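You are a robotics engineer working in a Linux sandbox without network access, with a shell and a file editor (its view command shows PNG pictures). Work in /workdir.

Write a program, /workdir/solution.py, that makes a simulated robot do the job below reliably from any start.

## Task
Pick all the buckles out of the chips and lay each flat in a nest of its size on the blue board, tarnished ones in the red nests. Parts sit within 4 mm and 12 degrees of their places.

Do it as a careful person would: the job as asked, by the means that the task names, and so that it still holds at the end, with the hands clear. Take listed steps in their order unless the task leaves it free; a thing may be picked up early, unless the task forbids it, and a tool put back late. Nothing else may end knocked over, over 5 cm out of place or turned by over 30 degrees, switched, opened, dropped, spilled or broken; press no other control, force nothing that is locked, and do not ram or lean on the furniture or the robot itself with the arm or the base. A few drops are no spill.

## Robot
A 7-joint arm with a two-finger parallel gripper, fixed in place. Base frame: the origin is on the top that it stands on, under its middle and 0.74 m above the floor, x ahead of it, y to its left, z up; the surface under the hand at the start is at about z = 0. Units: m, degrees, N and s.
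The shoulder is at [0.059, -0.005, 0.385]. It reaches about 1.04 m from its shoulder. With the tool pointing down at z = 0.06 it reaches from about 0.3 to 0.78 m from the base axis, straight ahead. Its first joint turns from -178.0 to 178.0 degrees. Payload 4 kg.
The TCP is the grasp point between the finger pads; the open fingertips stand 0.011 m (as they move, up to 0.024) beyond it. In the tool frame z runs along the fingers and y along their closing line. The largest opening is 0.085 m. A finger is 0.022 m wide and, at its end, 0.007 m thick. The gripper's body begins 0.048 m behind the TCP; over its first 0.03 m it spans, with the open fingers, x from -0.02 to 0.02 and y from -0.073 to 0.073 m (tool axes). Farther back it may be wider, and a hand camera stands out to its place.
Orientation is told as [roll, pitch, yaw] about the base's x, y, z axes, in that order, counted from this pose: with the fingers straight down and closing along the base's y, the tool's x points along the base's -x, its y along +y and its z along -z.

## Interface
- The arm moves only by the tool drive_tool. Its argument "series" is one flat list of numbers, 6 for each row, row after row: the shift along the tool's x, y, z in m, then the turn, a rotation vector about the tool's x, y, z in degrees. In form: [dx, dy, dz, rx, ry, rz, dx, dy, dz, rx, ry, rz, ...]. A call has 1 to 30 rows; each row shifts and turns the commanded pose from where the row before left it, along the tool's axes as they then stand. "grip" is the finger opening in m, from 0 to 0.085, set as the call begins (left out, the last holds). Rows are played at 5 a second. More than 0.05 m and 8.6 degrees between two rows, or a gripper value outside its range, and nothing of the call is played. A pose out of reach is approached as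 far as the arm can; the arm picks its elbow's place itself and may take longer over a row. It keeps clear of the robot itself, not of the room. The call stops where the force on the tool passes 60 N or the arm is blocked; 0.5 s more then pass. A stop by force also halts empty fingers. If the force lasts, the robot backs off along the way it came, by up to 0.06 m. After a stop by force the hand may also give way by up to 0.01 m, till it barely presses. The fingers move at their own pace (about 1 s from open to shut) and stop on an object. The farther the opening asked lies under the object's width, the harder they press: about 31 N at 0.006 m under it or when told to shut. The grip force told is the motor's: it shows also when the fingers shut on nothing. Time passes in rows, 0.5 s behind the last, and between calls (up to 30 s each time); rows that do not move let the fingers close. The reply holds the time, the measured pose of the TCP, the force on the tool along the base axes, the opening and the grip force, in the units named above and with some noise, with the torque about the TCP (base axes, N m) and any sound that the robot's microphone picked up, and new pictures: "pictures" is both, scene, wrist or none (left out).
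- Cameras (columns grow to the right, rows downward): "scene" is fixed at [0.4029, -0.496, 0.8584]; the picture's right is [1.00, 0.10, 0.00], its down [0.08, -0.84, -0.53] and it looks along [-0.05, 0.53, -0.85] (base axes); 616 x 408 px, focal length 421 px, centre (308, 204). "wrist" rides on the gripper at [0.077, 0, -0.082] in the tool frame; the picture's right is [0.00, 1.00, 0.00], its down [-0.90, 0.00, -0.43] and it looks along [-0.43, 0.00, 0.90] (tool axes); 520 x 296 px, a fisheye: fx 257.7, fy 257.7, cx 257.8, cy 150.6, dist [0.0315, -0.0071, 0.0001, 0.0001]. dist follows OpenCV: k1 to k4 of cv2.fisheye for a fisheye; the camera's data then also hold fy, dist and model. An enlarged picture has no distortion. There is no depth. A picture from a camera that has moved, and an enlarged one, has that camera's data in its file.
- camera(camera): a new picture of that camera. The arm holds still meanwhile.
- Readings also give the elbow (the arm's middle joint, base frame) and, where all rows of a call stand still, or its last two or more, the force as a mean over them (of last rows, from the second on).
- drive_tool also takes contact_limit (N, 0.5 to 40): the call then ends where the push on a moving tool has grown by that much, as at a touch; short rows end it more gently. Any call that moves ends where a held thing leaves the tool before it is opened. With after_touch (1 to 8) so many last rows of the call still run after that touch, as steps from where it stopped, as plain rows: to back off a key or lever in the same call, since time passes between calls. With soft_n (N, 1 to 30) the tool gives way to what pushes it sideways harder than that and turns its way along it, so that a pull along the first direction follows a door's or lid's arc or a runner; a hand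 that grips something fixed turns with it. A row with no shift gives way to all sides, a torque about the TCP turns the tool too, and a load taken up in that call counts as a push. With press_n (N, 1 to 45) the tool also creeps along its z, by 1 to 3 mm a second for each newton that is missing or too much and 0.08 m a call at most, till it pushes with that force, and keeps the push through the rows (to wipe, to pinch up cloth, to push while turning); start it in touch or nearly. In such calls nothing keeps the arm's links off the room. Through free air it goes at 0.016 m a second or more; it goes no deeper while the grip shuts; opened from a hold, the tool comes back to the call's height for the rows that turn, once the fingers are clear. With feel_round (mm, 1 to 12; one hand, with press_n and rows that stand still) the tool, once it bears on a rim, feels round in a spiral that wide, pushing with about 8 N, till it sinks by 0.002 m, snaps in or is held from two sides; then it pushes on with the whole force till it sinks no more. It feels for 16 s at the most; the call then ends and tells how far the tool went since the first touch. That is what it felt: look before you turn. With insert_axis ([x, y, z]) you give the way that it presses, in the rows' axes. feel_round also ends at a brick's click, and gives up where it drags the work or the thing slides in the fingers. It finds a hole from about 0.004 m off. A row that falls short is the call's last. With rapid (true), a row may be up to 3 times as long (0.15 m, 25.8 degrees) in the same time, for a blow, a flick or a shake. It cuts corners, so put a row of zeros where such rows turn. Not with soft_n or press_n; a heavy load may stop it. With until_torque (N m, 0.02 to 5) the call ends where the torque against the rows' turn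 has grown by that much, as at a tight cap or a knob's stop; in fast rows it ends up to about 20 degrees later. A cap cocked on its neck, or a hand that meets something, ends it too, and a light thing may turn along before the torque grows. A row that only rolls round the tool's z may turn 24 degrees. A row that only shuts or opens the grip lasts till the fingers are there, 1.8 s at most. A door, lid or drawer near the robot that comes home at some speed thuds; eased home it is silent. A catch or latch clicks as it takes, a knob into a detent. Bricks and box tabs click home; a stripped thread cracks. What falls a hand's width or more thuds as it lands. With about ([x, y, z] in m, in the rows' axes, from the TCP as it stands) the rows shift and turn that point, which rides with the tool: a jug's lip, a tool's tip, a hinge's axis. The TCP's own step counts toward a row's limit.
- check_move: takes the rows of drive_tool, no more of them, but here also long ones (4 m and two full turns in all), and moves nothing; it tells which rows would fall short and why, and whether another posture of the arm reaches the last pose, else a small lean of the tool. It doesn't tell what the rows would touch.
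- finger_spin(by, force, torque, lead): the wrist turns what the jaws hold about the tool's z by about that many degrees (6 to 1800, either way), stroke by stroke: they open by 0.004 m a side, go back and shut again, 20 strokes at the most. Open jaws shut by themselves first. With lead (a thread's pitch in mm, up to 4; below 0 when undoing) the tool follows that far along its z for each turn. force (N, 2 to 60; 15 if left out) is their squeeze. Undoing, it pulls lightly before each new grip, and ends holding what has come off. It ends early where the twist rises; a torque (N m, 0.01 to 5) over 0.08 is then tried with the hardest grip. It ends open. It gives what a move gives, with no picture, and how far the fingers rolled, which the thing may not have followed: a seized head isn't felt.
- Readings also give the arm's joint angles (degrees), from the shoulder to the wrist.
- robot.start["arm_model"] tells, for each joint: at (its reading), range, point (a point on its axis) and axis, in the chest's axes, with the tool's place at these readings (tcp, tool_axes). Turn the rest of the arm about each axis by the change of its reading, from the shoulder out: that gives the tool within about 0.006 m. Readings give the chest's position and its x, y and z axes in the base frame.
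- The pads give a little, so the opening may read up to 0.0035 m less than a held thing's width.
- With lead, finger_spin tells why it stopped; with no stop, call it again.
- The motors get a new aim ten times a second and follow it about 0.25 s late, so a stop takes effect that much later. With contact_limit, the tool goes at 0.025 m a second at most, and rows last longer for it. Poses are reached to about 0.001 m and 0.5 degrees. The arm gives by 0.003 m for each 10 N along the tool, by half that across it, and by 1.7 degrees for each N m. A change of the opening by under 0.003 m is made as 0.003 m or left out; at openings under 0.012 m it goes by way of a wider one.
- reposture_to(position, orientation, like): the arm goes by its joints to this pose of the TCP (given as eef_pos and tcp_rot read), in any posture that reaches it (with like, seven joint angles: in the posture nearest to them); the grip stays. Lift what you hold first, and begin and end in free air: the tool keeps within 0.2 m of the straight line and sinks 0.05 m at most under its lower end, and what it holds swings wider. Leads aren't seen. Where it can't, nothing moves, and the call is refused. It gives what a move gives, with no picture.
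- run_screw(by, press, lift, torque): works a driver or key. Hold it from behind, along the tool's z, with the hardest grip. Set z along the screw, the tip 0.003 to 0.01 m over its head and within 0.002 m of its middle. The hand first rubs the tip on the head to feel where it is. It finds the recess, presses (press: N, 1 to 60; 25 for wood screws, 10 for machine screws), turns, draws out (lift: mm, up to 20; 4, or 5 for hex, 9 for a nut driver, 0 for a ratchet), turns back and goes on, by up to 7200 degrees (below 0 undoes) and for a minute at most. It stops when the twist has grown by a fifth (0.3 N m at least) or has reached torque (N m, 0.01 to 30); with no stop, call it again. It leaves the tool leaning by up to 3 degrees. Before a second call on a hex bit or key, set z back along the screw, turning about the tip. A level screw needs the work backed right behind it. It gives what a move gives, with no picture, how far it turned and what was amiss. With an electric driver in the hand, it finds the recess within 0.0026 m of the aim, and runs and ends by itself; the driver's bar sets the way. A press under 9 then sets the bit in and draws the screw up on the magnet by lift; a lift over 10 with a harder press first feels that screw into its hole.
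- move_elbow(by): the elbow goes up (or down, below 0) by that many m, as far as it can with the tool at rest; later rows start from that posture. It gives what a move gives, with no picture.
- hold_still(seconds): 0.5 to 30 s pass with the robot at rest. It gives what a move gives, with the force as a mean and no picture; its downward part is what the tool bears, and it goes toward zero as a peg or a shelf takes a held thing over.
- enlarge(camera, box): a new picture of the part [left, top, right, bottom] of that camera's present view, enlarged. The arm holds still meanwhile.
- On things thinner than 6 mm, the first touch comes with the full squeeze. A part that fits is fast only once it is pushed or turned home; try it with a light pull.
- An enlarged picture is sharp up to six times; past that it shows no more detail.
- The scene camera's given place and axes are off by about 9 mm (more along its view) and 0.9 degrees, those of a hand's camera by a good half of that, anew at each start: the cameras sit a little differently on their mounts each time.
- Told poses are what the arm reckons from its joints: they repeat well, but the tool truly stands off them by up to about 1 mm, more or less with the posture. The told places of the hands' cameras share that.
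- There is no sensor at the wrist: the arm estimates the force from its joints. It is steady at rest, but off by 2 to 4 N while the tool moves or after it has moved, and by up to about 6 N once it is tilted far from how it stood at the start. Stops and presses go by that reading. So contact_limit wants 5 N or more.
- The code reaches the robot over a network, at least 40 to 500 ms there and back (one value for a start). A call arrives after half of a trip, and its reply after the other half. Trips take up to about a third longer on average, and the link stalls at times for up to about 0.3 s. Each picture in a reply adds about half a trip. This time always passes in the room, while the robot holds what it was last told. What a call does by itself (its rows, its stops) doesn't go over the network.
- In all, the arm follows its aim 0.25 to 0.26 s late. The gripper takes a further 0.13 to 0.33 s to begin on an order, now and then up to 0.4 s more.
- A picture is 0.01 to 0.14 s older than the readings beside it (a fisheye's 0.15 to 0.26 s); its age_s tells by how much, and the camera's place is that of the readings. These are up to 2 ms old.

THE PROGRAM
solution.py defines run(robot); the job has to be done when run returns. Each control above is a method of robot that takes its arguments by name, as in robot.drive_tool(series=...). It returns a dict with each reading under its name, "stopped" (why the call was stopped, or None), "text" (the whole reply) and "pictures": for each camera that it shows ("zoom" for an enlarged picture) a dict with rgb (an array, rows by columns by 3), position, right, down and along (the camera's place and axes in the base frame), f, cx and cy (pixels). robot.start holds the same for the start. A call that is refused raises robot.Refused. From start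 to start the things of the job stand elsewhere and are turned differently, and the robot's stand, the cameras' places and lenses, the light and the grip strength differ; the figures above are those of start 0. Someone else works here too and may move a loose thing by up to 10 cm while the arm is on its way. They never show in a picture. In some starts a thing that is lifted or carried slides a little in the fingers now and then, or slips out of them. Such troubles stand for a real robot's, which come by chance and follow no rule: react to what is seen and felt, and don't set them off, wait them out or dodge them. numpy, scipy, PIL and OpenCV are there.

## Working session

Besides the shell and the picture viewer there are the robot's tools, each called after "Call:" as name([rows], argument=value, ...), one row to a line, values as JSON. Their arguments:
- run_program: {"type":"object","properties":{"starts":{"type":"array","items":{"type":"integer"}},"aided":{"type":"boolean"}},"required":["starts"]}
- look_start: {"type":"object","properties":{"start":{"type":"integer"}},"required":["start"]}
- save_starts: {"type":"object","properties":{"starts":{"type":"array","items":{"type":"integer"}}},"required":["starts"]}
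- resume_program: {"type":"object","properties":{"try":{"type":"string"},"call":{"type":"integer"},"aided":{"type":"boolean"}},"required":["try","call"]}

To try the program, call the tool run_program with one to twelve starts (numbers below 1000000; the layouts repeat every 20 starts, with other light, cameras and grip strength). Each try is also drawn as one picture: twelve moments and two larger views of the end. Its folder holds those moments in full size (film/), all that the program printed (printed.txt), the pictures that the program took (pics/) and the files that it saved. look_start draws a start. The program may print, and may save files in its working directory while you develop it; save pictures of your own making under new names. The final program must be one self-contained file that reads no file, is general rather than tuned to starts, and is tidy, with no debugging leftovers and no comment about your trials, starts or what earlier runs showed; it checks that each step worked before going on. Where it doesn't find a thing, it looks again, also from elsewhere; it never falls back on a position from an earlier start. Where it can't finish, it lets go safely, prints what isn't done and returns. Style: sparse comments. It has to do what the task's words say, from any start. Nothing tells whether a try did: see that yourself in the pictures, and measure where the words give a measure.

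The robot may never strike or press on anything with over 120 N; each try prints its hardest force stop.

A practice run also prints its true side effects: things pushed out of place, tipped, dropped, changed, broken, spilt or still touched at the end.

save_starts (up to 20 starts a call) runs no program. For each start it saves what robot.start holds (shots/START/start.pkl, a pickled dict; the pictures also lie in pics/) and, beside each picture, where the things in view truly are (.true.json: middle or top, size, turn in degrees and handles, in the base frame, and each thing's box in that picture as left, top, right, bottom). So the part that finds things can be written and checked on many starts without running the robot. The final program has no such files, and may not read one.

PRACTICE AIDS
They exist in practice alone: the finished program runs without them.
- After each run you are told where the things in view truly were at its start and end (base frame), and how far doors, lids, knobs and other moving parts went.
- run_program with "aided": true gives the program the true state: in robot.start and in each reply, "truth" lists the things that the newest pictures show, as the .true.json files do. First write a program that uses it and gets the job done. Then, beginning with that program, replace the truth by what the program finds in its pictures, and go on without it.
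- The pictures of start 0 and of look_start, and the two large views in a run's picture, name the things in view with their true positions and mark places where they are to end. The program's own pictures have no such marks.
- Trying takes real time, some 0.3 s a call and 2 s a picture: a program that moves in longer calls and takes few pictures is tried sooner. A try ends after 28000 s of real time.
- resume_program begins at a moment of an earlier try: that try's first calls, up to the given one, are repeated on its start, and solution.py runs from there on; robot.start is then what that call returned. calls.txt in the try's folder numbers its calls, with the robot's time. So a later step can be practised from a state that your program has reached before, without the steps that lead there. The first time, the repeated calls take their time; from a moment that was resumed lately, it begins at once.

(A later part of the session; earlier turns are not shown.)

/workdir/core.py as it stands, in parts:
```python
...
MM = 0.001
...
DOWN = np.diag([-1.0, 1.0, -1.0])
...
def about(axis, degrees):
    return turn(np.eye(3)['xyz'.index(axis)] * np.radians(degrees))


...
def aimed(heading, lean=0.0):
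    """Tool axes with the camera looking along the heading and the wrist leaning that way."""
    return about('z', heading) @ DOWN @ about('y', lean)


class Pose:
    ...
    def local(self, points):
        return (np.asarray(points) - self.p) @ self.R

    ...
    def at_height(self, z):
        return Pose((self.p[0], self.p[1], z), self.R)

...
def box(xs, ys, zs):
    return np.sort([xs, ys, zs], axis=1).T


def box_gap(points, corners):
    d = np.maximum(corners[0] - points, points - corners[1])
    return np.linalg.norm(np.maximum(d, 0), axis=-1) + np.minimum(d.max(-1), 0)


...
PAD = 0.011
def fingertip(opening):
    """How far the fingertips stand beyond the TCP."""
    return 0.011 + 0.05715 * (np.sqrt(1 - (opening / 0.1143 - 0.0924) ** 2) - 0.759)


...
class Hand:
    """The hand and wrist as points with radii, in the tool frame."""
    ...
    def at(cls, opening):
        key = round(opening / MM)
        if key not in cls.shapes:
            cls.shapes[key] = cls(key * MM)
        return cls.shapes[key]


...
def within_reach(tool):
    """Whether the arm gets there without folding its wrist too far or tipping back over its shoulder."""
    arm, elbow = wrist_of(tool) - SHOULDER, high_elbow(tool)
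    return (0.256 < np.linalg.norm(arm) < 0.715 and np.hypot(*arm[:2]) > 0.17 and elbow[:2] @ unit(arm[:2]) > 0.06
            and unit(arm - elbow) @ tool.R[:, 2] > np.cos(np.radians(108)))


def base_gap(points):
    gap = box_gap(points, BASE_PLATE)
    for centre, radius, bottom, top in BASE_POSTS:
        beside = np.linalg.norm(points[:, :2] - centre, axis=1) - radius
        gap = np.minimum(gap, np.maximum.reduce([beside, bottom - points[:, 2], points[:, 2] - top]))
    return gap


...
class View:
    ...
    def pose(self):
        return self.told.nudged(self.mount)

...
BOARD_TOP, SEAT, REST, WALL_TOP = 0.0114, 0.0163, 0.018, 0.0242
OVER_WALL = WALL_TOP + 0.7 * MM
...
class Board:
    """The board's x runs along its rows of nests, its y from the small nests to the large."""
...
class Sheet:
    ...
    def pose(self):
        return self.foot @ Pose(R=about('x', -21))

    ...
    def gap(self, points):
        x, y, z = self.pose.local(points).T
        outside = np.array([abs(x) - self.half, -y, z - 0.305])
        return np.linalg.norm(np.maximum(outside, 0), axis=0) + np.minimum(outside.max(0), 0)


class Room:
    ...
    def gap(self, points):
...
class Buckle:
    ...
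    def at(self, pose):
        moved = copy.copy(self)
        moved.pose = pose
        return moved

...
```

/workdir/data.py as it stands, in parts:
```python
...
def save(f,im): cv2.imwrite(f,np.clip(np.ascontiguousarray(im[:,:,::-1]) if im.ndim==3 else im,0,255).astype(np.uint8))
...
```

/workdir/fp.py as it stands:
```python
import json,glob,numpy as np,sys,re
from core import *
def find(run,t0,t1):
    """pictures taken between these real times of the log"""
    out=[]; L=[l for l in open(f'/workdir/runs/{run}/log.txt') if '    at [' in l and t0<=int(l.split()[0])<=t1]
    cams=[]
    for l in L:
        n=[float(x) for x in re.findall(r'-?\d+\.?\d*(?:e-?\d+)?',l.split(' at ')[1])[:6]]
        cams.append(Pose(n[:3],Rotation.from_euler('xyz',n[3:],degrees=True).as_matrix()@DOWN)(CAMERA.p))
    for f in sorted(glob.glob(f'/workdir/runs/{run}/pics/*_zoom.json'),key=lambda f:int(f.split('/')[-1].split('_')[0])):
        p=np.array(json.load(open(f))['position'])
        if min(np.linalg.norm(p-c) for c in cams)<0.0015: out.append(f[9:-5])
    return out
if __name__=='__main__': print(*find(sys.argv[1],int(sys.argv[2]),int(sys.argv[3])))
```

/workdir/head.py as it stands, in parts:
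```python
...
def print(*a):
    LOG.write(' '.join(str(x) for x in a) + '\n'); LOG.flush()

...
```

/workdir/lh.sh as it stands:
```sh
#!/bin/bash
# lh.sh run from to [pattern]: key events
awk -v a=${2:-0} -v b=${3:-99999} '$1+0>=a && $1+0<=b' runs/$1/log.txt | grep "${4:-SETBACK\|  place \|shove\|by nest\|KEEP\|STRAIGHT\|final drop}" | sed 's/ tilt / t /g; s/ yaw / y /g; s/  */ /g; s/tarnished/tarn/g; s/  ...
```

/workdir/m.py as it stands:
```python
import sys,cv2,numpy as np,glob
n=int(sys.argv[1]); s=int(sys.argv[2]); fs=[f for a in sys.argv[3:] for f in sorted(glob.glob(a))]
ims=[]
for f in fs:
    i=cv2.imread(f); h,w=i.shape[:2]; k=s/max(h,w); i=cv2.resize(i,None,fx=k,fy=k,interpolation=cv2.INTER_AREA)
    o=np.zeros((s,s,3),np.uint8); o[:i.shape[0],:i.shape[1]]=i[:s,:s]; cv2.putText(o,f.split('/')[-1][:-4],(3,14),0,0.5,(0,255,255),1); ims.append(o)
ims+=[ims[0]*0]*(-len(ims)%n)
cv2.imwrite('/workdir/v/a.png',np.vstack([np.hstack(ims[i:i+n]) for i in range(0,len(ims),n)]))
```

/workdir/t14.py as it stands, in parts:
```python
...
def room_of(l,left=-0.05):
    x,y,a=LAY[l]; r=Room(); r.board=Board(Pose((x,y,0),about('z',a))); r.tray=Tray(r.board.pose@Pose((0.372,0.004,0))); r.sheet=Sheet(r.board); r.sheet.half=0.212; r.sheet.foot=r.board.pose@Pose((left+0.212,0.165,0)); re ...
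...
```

```bash
cd /workdir && cat > tr.py <<'E'
import re,sys
from core import *
run,t0,t1,col=sys.argv[1],int(sys.argv[2]),int(sys.argv[3]),int(sys.argv[4])
L=open(f'runs/{run}/log.txt').read().splitlines()
num=lambda s:[float(x) for x in re.findall(r'-?\d+\.?\d*(?:e-?\d+)?',s)]
b=num([l for l in L if 'board at' in l][-1].split('board at')[1]); board=Board(Pose(b[:3],about('z',b[3])))
seat=(board.pose@board.nests[col].seat).at_height(0)
for l in L:
    if not l.split() or not l.split()[0].isdigit() or not t0<=int(l.split()[0])<=t1: continue
    if '    at [' in l:
        n=num(l.split(' at ')[1]); tool=Pose(n[:3],Rotation.from_euler('xyz',n[3:6],degrees=True).as_matrix()@DOWN)
        c=seat.local(tool([(-PAD,s*0.007,fingertip(0)) for s in (-1,1)]))/MM; c=c[c[:,0].argsort()]
        F=np.array(num(l.split(' F ')[1])[:3])@seat.R
        if c[0,2]<32: print(l.split()[0],c[0].round(1),c[1].round(1),F.round(0),'stop'*('stopped' in l))
    elif any(k in l for k in('stroke','shove','by nest')): print(l[:130])
E
grep -n "  shove " runs/020_start80/log.txt | head -4 | cut -c1-100; python3 tr.py 020_start97 2345 2398 0
```

```text
765:1866   shove 45.9 to 29.9 low 22.5 lean 58.0 skew 18 gap 14.3
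812:1933   shove 44.1 to 28.1 low 22.5 lean 50.0 skew 18 gap 8.0
845:1988   shove 31.2 to 15.2 low 24.9 lean 58.0 skew 18 gap 5.2
881:2055   shove 22.1 to 15.0 low 24.9 lean 58.0 skew 15 gap 5.6
2345   by nest [-108.  -94.] [ 0.1 26.2  5.8] -0.3 0.7 | TRUE [ 0.7 27.   6. ] yaw 0 tilt 0 z [0.024, 0.028]
2354   shove 42.8 to 26.8 low 22.5 lean 63.0 skew 12 gap 11.0
2355 [-0.5 48.3 27. ] [13.2 51.2 27.1] [-2.  2.  2.] 
2356 [-0.1 49.6 22.4] [13.5 52.6 22.5] [-1.  2. -0.] 
2357 [-0.6 49.  22.5] [13.1 51.9 22.4] [-1.  1. -0.] 
2358 [-0.5 49.2 22.5] [13.1 52.2 22.4] [-0. -0. -1.] 
2359 [-0.4 34.3 23.1] [13.3 37.1 23.1] [-1.  1. -0.] stop
2359     stroke 22.5 to 23.2 left 6.9 F 1.3 stop
2360 [-1.  37.  24.4] [12.7 39.8 24.4] [-1.  1. -0.] 
2361 [-0.3 38.  24.9] [13.4 40.8 24.9] [-1. -0. -2.] 
2362 [-0.8 32.9 24.8] [12.9 35.9 24.8] [-1.  1. -0.] stop
2362     stroke 24.9 to 24.9 left 5.5 F 1.0 stop
2363 [-0.8 36.3 25.8] [12.9 39.3 25.8] [-3. -1. -1.] 
2364 [-0.9 36.2 25.8] [12.8 39.2 25.8] [-3. -0. -1.] 
2364 [-0.6 37.  26.1] [13.1 39.8 26. ] [-1. -1. -0.] 
2365 [-0.5 36.8 24.7] [13.2 39.8 24.7] [-1. -0.  0.] 
2367 [-1.5 27.8 24.8] [12.2 30.7 24.8] [1. 2. 1.] 
2367     stroke 24.6 to 24.9 left 0.5 F 2.3 
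2368 [-1.1 30.8 26.2] [12.6 33.6 26.2] [-1.  1. -1.] 
2371   by nest [-108.  -94.] [ 1.9 10.5  4. ] -9.2 14.1 | TRUE [ 0.8 11.4  4. ] yaw -9 tilt 14 z [0.018, 0.03]
2374   shove 27.7 to 15.0 low 24.9 lean 66.0 skew 12 gap 4.1
2375 [ 3.6 34.8 27.4] [17.3 37.7 27.5] [ 1.  2. -0.] 
2376 [ 3.7 35.2 25. ] [17.4 38.1 25. ] [-1.  3.  1.] 
2377 [ 2.8 32.5 25.3] [16.5 35.4 25.3] [-2.  1.  0.] stop
2377     stroke 25.0 to 25.4 left 17.3 F 1.0 stop
2378 [ 3.8 35.7 25.8] [17.5 38.7 25.7] [-3.  1. -0.] 
2379 [ 3.9 35.5 25.9] [17.6 38.4 25.9] [-1.  2.  0.] 
2379 [ 3.5 36.7 25.1] [17.2 39.5 25.2] [-2. -0.  0.] 
2380 [ 3.3 36.8 25.7] [17.  39.7 25.8] [-1. -1. -0.] 
2383 [ 1.1 20.5 25.4] [14.8 23.4 25.4] [ 1.  3. -0.] stop
2383     stroke 25.8 to 25.4 left 5.5 F 2.7 stop
2383 [ 2.3 23.4 27.4] [16.  26.3 27.3] [-1.  1. -2.] 
2384 [ 1.3 23.9 26. ] [15.  26.9 26. ] [ 1.  0. -1.] 
2385 [ 2.7 25.2 26.3] [16.4 28.  26.3] [-1.  1. -2.] 
2386 [ 2.5 24.4 25.9] [16.2 27.4 26. ] [-1. -1. -1.] 
2387 [ 0.  19.6 26.8] [13.7 22.5 26.8] [-0.  4.  0.] stop
2387     stroke 26.0 to 26.8 left 4.3 F 3.6 stop
2388 [ 0.1 21.8 28.5] [13.7 24.7 28.4] [-1. -1.  1.] 
2389 [ 1.  24.  26.7] [14.7 26.9 26.7] [-2.  1. -2.] 
2390 [ 1.3 23.9 26.4] [15.  26.9 26.5] [-2.  0. -2.] 
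2391 [ 1.1 23.4 26.1] [14.8 26.4 26.1] [-2. -1. -1.] 
2392 [-0.4 19.9 26.2] [13.3 22.7 26.1] [ 0.  2. -0.] stop
2392     stroke 26.2 to 26.2 left 4.5 F 2.5 stop
2393 [ 0.5 21.7 28.4] [14.2 24.6 28.3] [ 0. -0. -0.] 
2398   by nest [-108.  -94.] [0.1 4.5 3.7] -14.1 12.4 | TRUE [-1.3  5.   4. ] yaw -14 tilt 12 z [0.018, 0.029]
```

```bash
cd /workdir && sed -n 1,30p t14.py | cut -c1-200; grep -h "^ *[0-9]* sheet\|board at" runs/020_start{80,89,97,83,86,96}/log.txt | tail -20
```

```text
from data import *
import time
LAY={'A':(0.1775,0.1987,-45),'B':(0.248,0.1985,-45),'C':(0.141,0.304,-45),'D':(0.086,0.266,0),'E':(0.178,0.269,-45),'F':(0.315,0.115,-90)}
def room_of(l,left=-0.05):
    x,y,a=LAY[l]; r=Room(); r.board=Board(Pose((x,y,0),about('z',a))); r.tray=Tray(r.board.pose@Pose((0.372,0.004,0))); r.sheet=Sheet(r.board); r.sheet.half=0.212; r.sheet.foot=r.board.pose@Pose((left
if __name__=='__main__':
  for l in LAY:
    r=room_of(l)
    for i,n in enumerate(r.board.nests):
        seat=r.board.pose@n.seat
        ok=[h for h in (90,270) if Placement(r,seat,n.size,(g:=Grip(n.size,h,0,0,0.003)).tool.inverse(),g.width).way]
        if not ok:
            t=time.time(); gs=nest_grips(r,n)
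            print(l,i,n.kind,(seat.p[:2]/MM).round(),len(gs),[(g,round(Placement(r,seat,n.size,g.tool.inverse(),g.width).drop/MM,1)) for g in gs[:2]],round(time.time()-t,1))
        elif len(ok)==1: print(l,i,'only',ok)
  52 board at [0.1779 0.1991 0.    ] -44.67
  68 sheet [0.09  0.155 0.   ] 2.3
  49 board at [0.1773 0.1994 0.    ] -45.06
  69 sheet [0.17 0.17 0.  ] 0.0
  47 board at [0.1763 0.1978 0.    ] -45.23
  66 sheet [0.17  0.158 0.   ] 1.4
  38 board at [0.0856 0.2655 0.    ] 0.02
  60 sheet [0.173 0.165 0.   ] 0.3
  48 board at [0.0845 0.2662 0.    ] -0.1
  66 sheet [0.17  0.161 0.   ] 2.3
  54 board at [0.0849 0.2659 0.    ] 0.02
  79 sheet [0.175 0.173 0.   ] 0.0
```

```bash
cd /workdir && python3 build.py core && cat > t38.py <<'E'
from t14 import *
import sys
def parts(r,tool,op=0):
    h=Hand.at(op); P=tool(h.body); loc=r.board.pose.local(P)
    g=dict(P=(base_gap(P)-h.radii).min(),S=(r.sheet.gap(P)-h.radii).min(),B=(box_gap(loc,box((-0.14,0.14),(-0.12,0.12),(0,WALL_TOP)))-h.radii).min(),F=base_gap(tool(h.fingers)).min())
    k=min(g,key=g.get); return g[k]/MM,k
l,col=sys.argv[1],int(sys.argv[2]); r=room_of(l,-0.045); seat=r.board.pose@r.board.nests[col].seat
for y in (27,21,15):
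  print('y',y)
  for skew in eval(sys.argv[3]):
    row=[]
    for lean in (50,55,58,61,63,65,67,69,71):
        R=aimed(r.board.pose.yaw+90+skew,lean); pts=Hand.at(0).tips@R.T; d=-seat.R[:,1]
        low=pts[pts[:,2]<pts[:,2].min()+1.5*MM]; lead=low[low@d>(low@d).max()-0.6*MM].mean(0)
        t=Pose(np.r_[seat((0,y*MM,0))[:2],OVER_WALL]-(lead[0],lead[1],pts[:,2].min()),R)
        g,k=parts(r,t); row.append('%5.1f%s%s'%(g,k,' ' if within_reach(t) else '*'))
    print('%4d'%skew,*row)
E
python3 t38.py A 0 "(0,4,8,12,16)"
```

```text
y 27
   0  -8.3P   -4.7P   -2.7P   -0.7P    0.6P    2.2P    3.6P   -0.1B   -4.0B 
   4  -5.7P   -2.3P   -0.4P    2.3P    4.1P    5.8P    3.8B   -0.1B   -4.0B 
   8  -3.0P    0.5P    3.4P    6.2P    8.0P    7.7B    3.8B   -0.1B   -4.0B 
  12   0.5P    4.9P    7.7P   10.5P   11.6B    7.7B    3.8B   -0.1B   -4.0B 
  16   4.8P    9.3P   11.6P   13.5P   11.6B    7.7B    3.8B   -0.1B   -4.0B 
y 21
   0 -12.6P   -9.0P   -6.9P   -4.9P   -3.6P   -2.4P   -1.3P   -0.2P   -4.0B 
   4  -9.9P   -6.6P   -4.6P   -2.5P   -1.1P    0.2P    1.5P   -0.1B   -4.0B 
   8  -7.2P   -3.8P   -1.4P    0.8P    2.3P    4.0P    3.8B   -0.1B   -4.0B 
  12  -3.7P    0.5P    3.0P    5.4P    7.0P    7.7B    3.8B   -0.1B   -4.0B 
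  16   0.5P    5.0P    7.5P    9.7P   11.0P    7.7B    3.8B   -0.1B   -4.0B 
y 15
   0 -14.4P  -13.2P  -11.1P   -9.1P   -7.9P   -6.6P   -5.6P   -4.4P   -4.0B 
   4 -14.2P  -10.8P   -8.9P   -6.8P   -5.4P   -4.0P   -3.1P   -1.8P   -4.0B 
   8 -11.4P   -8.0P   -5.7P   -3.4P   -2.0P   -0.5P    0.5P   -0.1B   -4.0B 
  12  -8.0P   -3.7P   -1.2P    1.1P    2.7P    4.2P    3.8B   -0.1B   -4.0B 
  16  -3.7P    0.7P    3.3P    5.7P    7.3P    7.7B    3.8B   -0.1B   -4.0B 
```

```bash
cd /workdir && cat > t39.py <<'E'
import numpy as np, itertools
rg=np.random.default_rng(0)
def sim(L,k1,k2,k3,bias0,N=4000,old=False):
    c=rg.uniform(6,12,N); r=rg.uniform(11,16.5,N); b=rg.normal(bias0,1.2,N); xb=rg.normal(0,0.6,N); yb=rg.normal(0,1,N)
    x=rg.normal(0,0.6,N); th=np.radians(rg.normal(0,1,N)); y=27.0
    while y>7.6:
        s=min(L,y-7.5); mx=x+xb+rg.normal(0,0.5,N); mt=th+np.radians(yb+rg.normal(0,0.7,N))
        f=mx+13*mt; t=mx-16.5*mt
        if old: xc=np.clip(mx+16.5*mt,-5,5); D=-t*s/(s+7)
        else: xc=np.clip(k1*16.5*mt+k2*f,-5,5); D=np.clip(k3*(f-t),-4,4)
        xc=xc+b+rg.normal(0,0.5,N); D=D+rg.normal(0,0.5,N)
        for i in range(20):
            v=np.array([D/20,-s/20+0*D]); vx=v[0]*np.cos(th)+v[1]*np.sin(th); vy=-v[0]*np.sin(th)+v[1]*np.cos(th)
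            w=(xc*vy-r*vx)/(c*c+xc*xc+r*r)
            px=x+xc*np.cos(th)-16.5*np.sin(th)+v[0]; th=th+w; x=px-xc*np.cos(th)+16.5*np.sin(th)
        y-=s
    f=x+13*np.sin(th); return (abs(f)>3).mean().round(3),f.std().round(2),np.degrees(th).std().round(1)
print('old bias2',sim(16,0,0,0,2,old=True),'old',sim(16,0,0,0,0,old=True))
for L in (16,10,6.5):
    res=sorted((sim(L,*k,0),k) for k in itertools.product((0,0.5,1,1.5),(0,0.5,1,2),(0,0.3,0.6,1)))
    print(L,res[:4],'bias1',sim(L,*res[0][1],1))
E
python3 t39.py | sed 's/np.float64//g'
```

```text
old bias2 ((0.692), (4.14), (8.6)) old ((0.372), (3.83), (7.8))
16 [(((0.166), (2.44), (4.0)), (0.5, 0.5, 1)), (((0.184), (2.7), (4.6)), (1, 0.5, 1)), (((0.19), (2.66), (4.3)), (1.5, 0, 1)), (((0.192), (2.66), (3.3)), (1, 0.5, 0.6))] bias1 ((0.263), (2.73), (4.7))
10 [(((0.095), (1.8), (4.4)), (0.5, 1, 0.6)), (((0.096), (1.84), (3.6)), (1.5, 0.5, 0.3)), (((0.098), (1.81), (4.0)), (1, 0.5, 0.6)), (((0.103), (1.92), (3.8)), (0.5, 1, 0.3))] bias1 ((0.132), (1.91), (4.5))
6.5 [(((0.043), (1.51), (3.6)), (1.5, 1, 0)), (((0.053), (1.55), (3.1)), (1, 1, 0.3)), (((0.056), (1.56), (3.4)), (0, 2, 0.3)), (((0.06), (1.58), (3.0)), (0.5, 1, 0.3))] bias1 ((0.074), (1.57), (3.7))
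```

```bash
cd /workdir && python3 tr.py 020_start80 1860 1900 0 | cut -c1-75 | awk '{print $1,$2,$3,$4,$5,$6,$7,$8,$9,$10,$11,$12,$13}' | sed 's/\[ /[/g' | head -32; t=$(grep "  shove " runs/020_start86/log.txt | head -1 | awk '{print $1}'); python3 tr.py 020_start86 $t $((t+26)) 0 | cut -c1-75 | sed 's/  */ /g; s/\[ /[/g' | head -32
```

```text
1866 shove 45.9 to 29.9 low 22.5 lean 58.0 skew 18 gap 14.3
1868 [-0.7 51.7 26.9] [12.6 56.1 27. ] [-0. -1. -1.]  
1870 [-1. 52.3 22.8] [12.4 56.6 22.8] [-0. -2. 0.]   
1871 [-0.6 51.7 22.2] [12.7 56. 22.2] [-0. -2. -1.]   
1872 [-0.5 52.5 22.5] [12.9 56.7 22.4] [-1. -2. -1.]   
1875 [-0.3 36.6 23.1] [13. 40.9 23.1] [-1. -0. 0.] stop  
1875 stroke 22.4 to 23.1 left 6.1 F -0.0 stop   
1876 [0.2 39.6 23.8] [13.5 44. 23.8] [-1. -1. -1.]  
1878 [-0.7 40.5 25.1] [12.6 44.8 25.2] [-1. -1. -2.]   
1879 [-0.8 40.4 25.2] [12.5 44.7 25.2] [-1. -1. -2.]   
1880 [0.2 41.1 25.1] [13.5 45.4 25.2] [-1. -2. -2.]  
1881 [-0.2 34.1 25.6] [13.1 38.4 25.6] [-1. -1. 0.] stop  
1881 stroke 25.2 to 25.6 left 3.6 F -0.7 stop   
1882 [-0.2 36.9 26.6] [13.1 41.3 26.6] [-1. -2. -1.]   
1883 [-1. 38.3 24.9] [12.3 42.6 25. ] [-1. -3. -2.]  
1884 [0.3 37.9 26.1] [13.6 42.1 26.1] [-1. -0. -2.]  
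1885 [-0.4 38.6 26. ] [13. 43. 26.] [-1. -0. -1.]  
1886 [-0.5 33.5 25.9] [12.9 37.8 26. ] [-0. 0. 0.] stop 
1886 stroke 26.0 to 26.0 left 2.9 F 0.4 stop   
1887 [-1.1 36.4 26.7] [12.2 40.7 26.8] [-1. 0. -1.]   
1888 [-0.5 37.1 26.6] [12.8 41.4 26.7] [-1. -1. -1.]   
1889 [-0.3 38.4 26.8] [13. 42.8 26.8] [-0. -0. -1.]   
1889 [-0.1 36.9 26. ] [13.2 41.2 26.1] [-0. -1. -1.]  
1890 [-0.3 30.4 26.5] [13. 34.8 26.5] [1. 1. 0.]   
1890 stroke 26.1 to 26.5 left 0.0 F 1.1    
1891 [-0.9 32.8 27.3] [12.4 37.1 27.2] [0. -2. -2.]  
1896 [-39.2 59.9 28.2] [-27.5 67.6 28.2] [0. -1. -0.]  
1897 by nest [-108. -94.] [-0.2 27.6 5.7] -0.3 0.8 | TRUE [-0.2
2147 shove 44.8 to 28.8 low 22.5 lean 63.0 skew 0 gap 6.1
2149 [-5.9 50.7 27.1] [8.1 50.7 27.2] [0. 1. -0.] 
2151 [-7.4 51.2 22.3] [6.6 51.2 22.2] [-1. 2. 0.] 
2152 [-7.3 51.3 22.5] [6.7 51.3 22.4] [-1. 2. -0.] 
2153 [-6. 51. 22.3] [8. 51. 22.4] [-1. 1. -1.] 
2156 [-6.8 36.1 23.6] [7.2 36.2 23.6] [0. 3. 1.] stop
2156 stroke 22.4 to 23.6 left 6.8 F 2.8 stop
2157 [-7.6 39.1 24.7] [6.4 39.1 24.6] [1. 1. -2.] 
2159 [-5.8 40.2 25.4] [8.2 40.2 25.3] [-0. 3. -1.] 
2161 [-7.7 40. 24.9] [6.3 40. 25. ] [-0. 2. -1.] 
2163 [-5.9 40.5 25.1] [8.1 40.6 25.1] [1. 3. 0.] 
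2166 [-7.3 35.9 25.5] [6.7 35.8 25.5] [0. 3. -0.] stop
2166 stroke 25.3 to 25.5 left 6.5 F 3.1 stop
2168 [-7.8 38.9 26.3] [6.2 38.7 26.2] [1. 3. -0.] 
2172 [-7.1 39.8 26.5] [6.9 39.8 26.6] [1. 2. -1.] 
2173 [-6.2 39.8 25.3] [7.8 39.8 25.2] [0. 3. -1.] 
```

```bash
cd /workdir && ls runs/020_start86 runs/020_start86/film; W=140 ./lh.sh 020_start86 0 99999 'held thing\|survey\|TIDY' | head -20; grep -n "HANDLE <med" runs/020_start86/log.txt | cut -c1-110
```

```text
runs/020_start86:
calls.txt
film
film.png
log.txt
pics
printed.txt
solution.py
views

runs/020_start86/film:
00_0s.png
01_78s.png
02_135s.png
03_273s.png
04_521s.png
05_796s.png
06_983s.png
07_1346s.png
08_1838s.png
09_2378s.png
10_2637s.png
11_2994s.png
 113 survey 15 
 669 at [0.148 0.284 0.095] [-0.2, -0.3, 87.3] h 15 q [83 38 14 136 -51 11 -114] F [-0.2, 1.5, 0.5] w 0.026 0.1 e [-37.2 -1.2 1.2] row 9: th
 669 SETBACK row 9: the held thing left the tool; the commanded pose is now the measured one
 793 at [0.160 0.235 0.101] [-6.3, 26.4, 67.3] h -3 q [94 50 31 118 -23 47 -158] F [1.2, 2.0, -1.2] w 0.026 0.0 e [-13.7 31.9 -21.9] row 12:
 793 SETBACK row 12: the held thing left the tool; the commanded pose is now the measured one
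 804 TIDY []
 808 TIDY []
 870 at [0.262 0.121 0.081] [-11.0, 2.0, -67.4] h 266 q [12 44 -21 135 40 18 45] F [1.2, 2.2, 0.2] w 0.034 0.1 e [9.6 -8.2 0.6] row 10: the 
 870 SETBACK row 10: the held thing left the tool; the commanded pose is now the measured one
3015 survey 2 
3660 survey 3 
3732 survey 3 
3794 survey 3 
3856 survey 3 
3859 TIDY []
3861 TIDY []
201: 596 HANDLE <medium [579.  183.5  20.7] yaw -56.2 tilt 3.1 s 0.90 c 0.00 b 0.00> open 12
230: 641 HANDLE <medium [ 48.4 282.4  20.5] yaw -0.1 tilt 0.0 s 0.80 c 0.00 b 0.00> open 12
234: 644 HANDLE <medium [414.3 297.2  21.2] yaw -23.0 tilt 0.6 s 0.84 c 0.00 b 0.00> open 11
255: 691 HANDLE <medium [248.4 309.6  16.3] yaw -24.2 tilt 6.3 s 0.59 c 0.00 b -0.01> open 11
284: 763 HANDLE <medium [414.   -4.4   2.5] yaw -45.0 tilt 0.0 s 0.69 c 0.00 b -0.01> open 11
309: 808 HANDLE <medium [151.6 209.9  18.7] yaw 6.2 tilt 22.6 s 0.88 c 0.00 b -0.01> open 11
333: 912 HANDLE <medium [328.  172.9  22. ] yaw -114.2 tilt 4.8 s 0.82 c 0.00 b -0.01> open 11
363: 978 HANDLE <medium [120.6 282.2  20.5] yaw -0.1 tilt 0.0 s 0.85 c 0.00 b -0.01> open 11
367: 984 HANDLE <medium [408.5 170.2  21.3] yaw -177.6 tilt 1.1 s 0.81 c 0.00 b 0.01> open 10
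398:1066 HANDLE <medium [192.8 282.1  20.5] yaw -0.1 tilt 0.0 s 0.81 c 0.00 b 0.01> open 10
```

```bash
cd /workdir && python3 - <<'E'
from PIL import Image
im=Image.open('runs/020_start86/film.png'); print(im.size); w,h=im.size
im.crop((0,int(h*0.55),w,h)).save('v/b.png')
E
awk '$1>=691 && $1<=912' runs/020_start86/log.txt | grep -v "    at \[" | sed 's/  */ /g' | cut -c1-150
```

```text
(1280, 1000)
 691 HANDLE <medium [248.4 309.6 16.3] yaw -24.2 tilt 6.3 s 0.59 c 0.00 b -0.01> open 11
 698 seen <medium [247.1 309.6 9.4] yaw -25.5 tilt 21.2 s 0.70 c 0.00 b -0.02> 0.7 | true medi [247. 309. 9.] yaw -27.0 tilt 20
 703 side up 0.51 down 0.44
 710 side up 0.87 down 0.59
 710 examined <medium [247.2 309.5 9.7] yaw -25.6 tilt 20.3 s 0.69 c 0.00 b -0.01> chips 2 clean False
 717 grip <grip h 180 lean 32 along 10.3 sink 5.0 bite 2.5 span 3.5> for None
 719 again <medium [247.2 309.5 9.6] yaw -25.3 tilt 20.6 s 0.83 c 0.00 b -0.01>
 735 closed 41.3 of 41.5 high 0.1
 739 grips for medium [-108. 16.] [(0.9, <grip h 90 lean 35 along 0.0 sink 2.5 bite 3.1 span 6.3>)]
 739 grips for medium [36. 16.] [(0.9, <grip h 90 lean 35 along 0.0 sink 2.5 bite 3.1 span 6.3>)]
 739 grips for medium [108. 16.] [(0.9, <grip h 90 lean 35 along 0.0 sink 2.5 bite 3.1 span 6.3>)]
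 752 set down excess 0 flat lean 32
 763 HANDLE <medium [414. -4.4 2.5] yaw -45.0 tilt 0.0 s 0.69 c 0.00 b -0.01> open 11
 766 seen <medium [412.7 -4.5 2.7] yaw -46.5 tilt 1.0 s 0.87 c 0.00 b -0.01> 0.87 | true medi [413. -5. 3.] yaw -46.0 tilt 0
 771 side up 0.71 down 0.51
 771 examined <medium [412.8 -4.4 2.7] yaw -46.4 tilt 0.4 s 0.77 c 0.00 b -0.01> chips 0 clean True
 776 grip <grip h 90 lean 35 along 0.0 sink 2.5 bite 3.1 span 6.3> for [-108. 16.]
 778 again <medium [413. -4.3 2.9] yaw -46.4 tilt 0.7 s 0.88 c 0.00 b -0.01>
 788 closed 34.7 of 34.9 high -0.0
 793 SETBACK stopped in row 12: the held thing left the tool; the commanded pose is now the measured one
 804 TIDY []
 808 TIDY []
 808 HANDLE <medium [151.6 209.9 18.7] yaw 6.2 tilt 22.6 s 0.88 c 0.00 b -0.01> open 11
 836 seen <medium [151.6 210.9 20.8] yaw 6.2 tilt 23.9 s 0.86 c 0.00 b -0.02> 0.86 | true medi [152. 210. 21.] yaw 6.0 tilt 24
 842 grip <grip h 0 lean -9 along 0.0 sink 3.5 bite 3.8 span 15.4> for None
 844 again <medium [152. 210.7 20.6] yaw 6.0 tilt 24.2 s 0.77 c 0.00 b -0.04>
 864 closed 41.3 of 41.5 high 0.4
 870 SETBACK stopped in row 10: the held thing left the tool; the commanded pose is now the measured one
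 912 HANDLE <medium [328. 172.9 22. ] yaw -114.2 tilt 4.8 s 0.82 c 0.00 b -0.01> open 11
```

View /workdir/v/b.png

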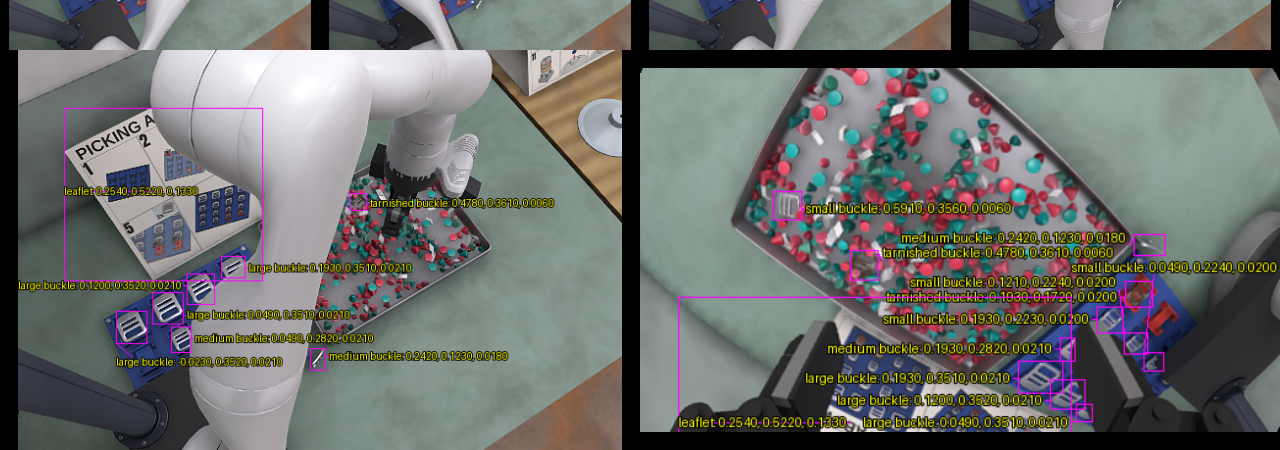

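```bash
cd /workdir && python3 m.py 3 500 $(python3 fp.py 020_start86 3794 3863 | tr ' ' '\n' | tail -8 | sed 's/$/.png/') runs/020_start86/film/11_2994s.png
```

```text
(no output)
```

View /workdir/v/a.png

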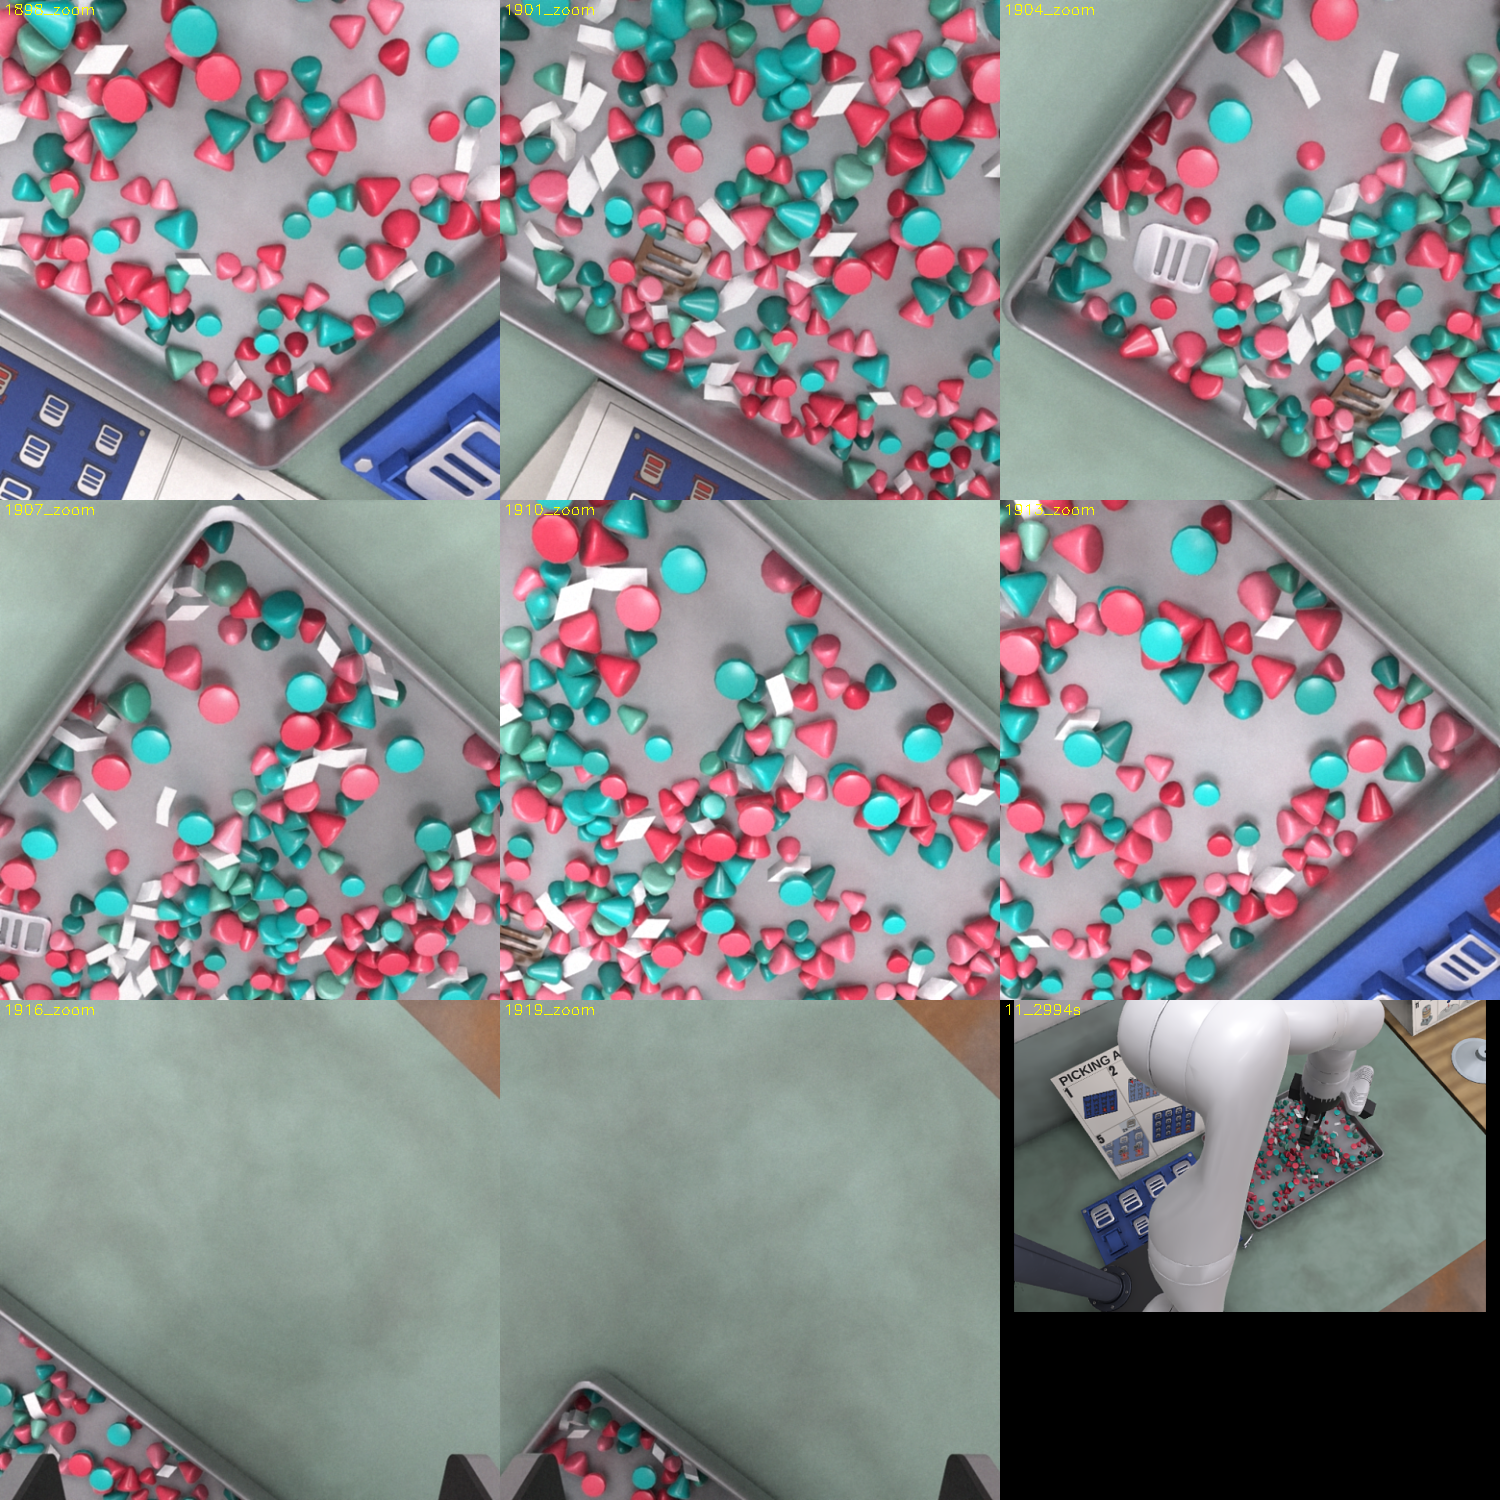

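```bash
cd /workdir && grep -B2 "no grip" runs/020_start83/log.txt | grep seen | sed -n '1p;5p' | cut -c1-150; grep -B2 "no grip" runs/020_start97/log.txt | grep seen | sed -n '1p;5p;20p' | cut -c1-150;  grep -B3 "has moved" runs/020_start{97,80}/log.txt | grep "again\|grip" | cut -c20-130; grep "tray aligned" runs/020_start{83,97}/log.txt
```

```text
1246   seen <small [322.5 379.9  13.9] yaw -146.1 tilt 29.4 s 0.81 c 0.02 b -0.00>  0.81 | true smal [321. 381.  14.] yaw -143.0 tilt 29
1267   seen <small [321.8 381.   14.4] yaw -146.1 tilt 29.5 s 0.76 c 0.02 b -0.00>  0.76 | true smal [321. 381.  14.] yaw -143.0 tilt 29
2552   seen <small [ 36.  213.2  25.6] yaw -62.6 tilt 13.1 s 0.81 c 0.00 b -0.09>  0.81 | true smal [ 36. 213.  24.] yaw -63.0 tilt 12
3075   seen <small [ 35.9 211.9  26.5] yaw -61.8 tilt 12.8 s 0.79 c 0.00 b -0.13>  0.79 | true smal [ 36. 213.  24.] yaw -63.0 tilt 12
3376   seen <small [ 83.6 155.5  22.2] yaw -46.2 tilt 1.2 s 0.47 c 0.00 b -0.22>  0.47 | true smal [ 85. 157.  20.] yaw -45.0 tilt 0
g.txt- 215   grip <grip h 90 lean -1 along 0.0 sink 3.0 bite 5.4 span 21.6> for None
g.txt- 218   again <large [ 408.7 -159.3   22.1] yaw 31.6 tilt 6.2 s 0.24 c 0.00 b -0.01>
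g.txt-1050   grip <grip h 90 lean 1 along 2.1 sink 2.0 bite 3.5 span 19.0> for None
g.txt-1051   again <small [376.7  49.6  16.4] yaw 40.4 tilt 5.5 s 0.28 c 0.00 b -0.01>
g.txt-1255   grip <grip h 90 lean 2 along 2.1 sink 2.0 bite 3.5 span 19.0> for None
g.txt-1256   again <small [376.7  49.6  16.5] yaw 40.6 tilt 5.0 s 0.29 c 0.00 b -0.01>
g.txt-1273   grip <grip h 90 lean -2 along 0.0 sink 2.0 bite 3.5 span 20.2> for None
g.txt-1275   again <small [590.8 -75.3  17.5] yaw -91.4 tilt 1.9 s 0.27 c 0.19 b -0.01>
g.txt-2000   grip <grip h 90 lean -6 along -2.1 sink 2.0 bite 3.7 span 20.2> for None
g.txt-2002   again <small [422.1  75.   15.9] yaw -97.3 tilt 2.3 s 0.16 c 0.17 b -0.00>
g.txt-2572   grip <grip h 180 lean -16 along -6.2 sink 3.0 bite 3.0 span 7.8> for None
g.txt-2573   again <small [ 458.2 -130.4   12.8] yaw 94.0 tilt 16.4 s 0.12 c 0.50 b -0.01>
g.txt-2593   grip <grip h 270 lean 15 along 4.1 sink 2.0 bite 3.5 span 13.4> for None
g.txt-2595   again <tarnished [499.4 -44.7  12.5] yaw -69.6 tilt 16.1 s 0.03 c 0.08 b 0.06>
runs/020_start83/log.txt:  60 tray aligned [0.456 0.271 0.   ] 0.0
runs/020_start97/log.txt:  66 tray aligned [ 0.4403 -0.0606  0.    ] -45.0
```

```bash
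cd /workdir && python3 m.py 4 400 $(for t in "020_start97 1048 1051" "020_start97 1273 1275" "020_start97 2000 2002" "020_start97 2593 2595"; do python3 fp.py $t | tr ' ' '\n' | tail -1; done | sed 's/$/.png/'); for t in 1051 1275 2002 2595; do awk -v t=$t '$1>=t-25 && $1<=t' runs/020_start97/log.txt | grep "seen" | tail -1 | cut -c1-150; done
```

```text
1041   seen <small [377.9  49.7  16.8] yaw 40.4 tilt 2.1 s 0.86 c 0.00 b -0.01>  0.86 | true smal [378.  50.  17.] yaw 41.0 tilt 4
1261   seen <small [591.3 -74.6  16.8] yaw -91.3 tilt 1.7 s 0.86 c 0.00 b -0.01>  0.86 | true smal [593. -76.  17.] yaw -91.0 tilt 0
1980   seen <small [421.6  76.1  15.1] yaw -97.0 tilt 7.1 s 0.82 c 0.00 b -0.00>  0.82 | true smal [424.  75.  15.] yaw -97.0 tilt 6
2579   seen <small [ 461.2 -130.4   14.4] yaw 94.9 tilt 17.1 s 0.27 c 0.38 b -0.03>  0.27 | true smal [ 461. -128.   11.] yaw 96.0 tilt 23
```

View /workdir/v/a.png

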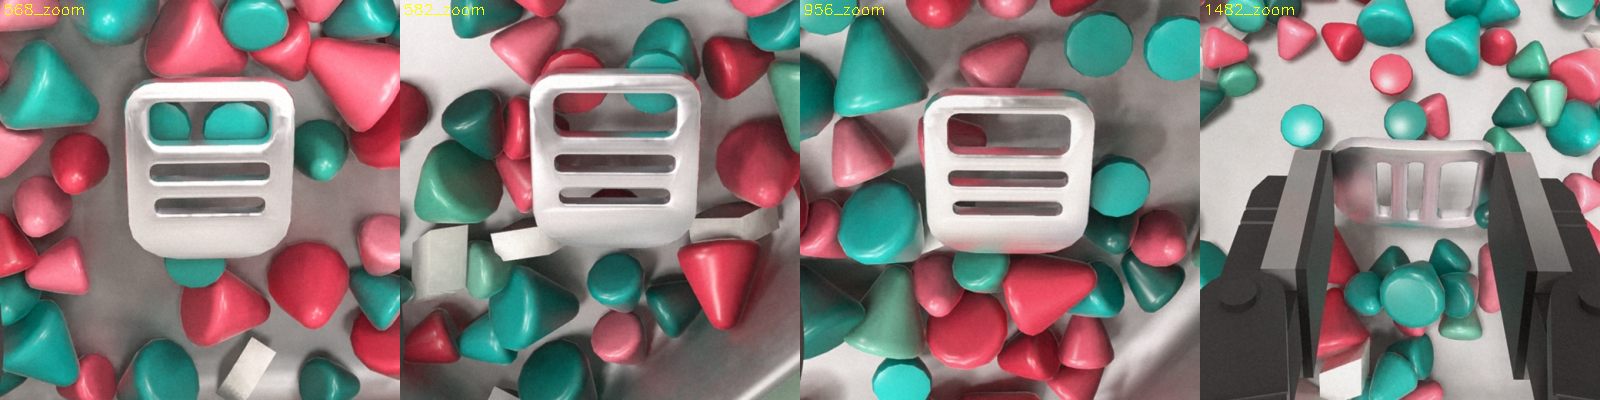

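```bash
cd /workdir && ls runs/020_start97/pics | grep zoom.png | sort -n | awk -F_ '($1>=455&&$1<=490)||($1>=560&&$1<=590)||($1>=950&&$1<=975){printf $1" "}'; awk '$1>=1041 && $1<=1051' runs/020_start97/log.txt | cut -c1-130
```

```text
463 466 471 474 477 487 562 568 571 576 579 582 950 956 959 962 975 1041   seen <small [377.9  49.7  16.8] yaw 40.4 tilt 2.1 s 0.86 c 0.00 b -0.01>  0.86 | true smal [378.  50.  17.] yaw 41.0 tilt 4
1045     at [0.4036 0.0673 0.0691] [-9.4, 0.2, -59.1] h 288 q [  9  47  -6 116  16  27  93] F [-0.8, 2.0, -2.4] w 0.0585 0.0 e [ 0
1047     at [0.3885 0.0584 0.0721] [-0.3, -3.9, -148.0] h 201 q [ 18  44  10 125 -21  16  42] F [-0.6, 3.1, -1.8] w 0.0585 0.1 e [
1050     at [0.3754 0.0496 0.0739] [-1.4, 0.0, 130.1] h 122 q [ 15  42  10 133 -60   8   2] F [-1.4, 1.1, -2.7] w 0.0585 0.1 e [-0
1050   grip <grip h 90 lean 1 along 2.1 sink 2.0 bite 3.5 span 19.0> for None
1051   again <small [376.7  49.6  16.4] yaw 40.4 tilt 5.5 s 0.28 c 0.00 b -0.01>
1051 SETBACK the buckle has moved
1051 HANDLE <small [486.2 -57.   16. ] yaw 60.7 tilt 2.4 s 0.89 c 0.00 b -0.01> open 8
```

```bash
cd /workdir && python3 m.py 4 400 runs/020_start97/pics/{471,474,477,562,571,579,962,975}_zoom.png; grep -n "enlarge" runs/020_start97/calls.txt | awk '{split($1,a,":"); if(a[1]>460&&a[1]<490) print}' | cut -c1-120
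```

```text
466:466 677.4 s enlarge
470:470 682.0 s enlarge
474:474 686.6 s enlarge
478:478 691.3 s enlarge
484:484 705.6 s enlarge
```

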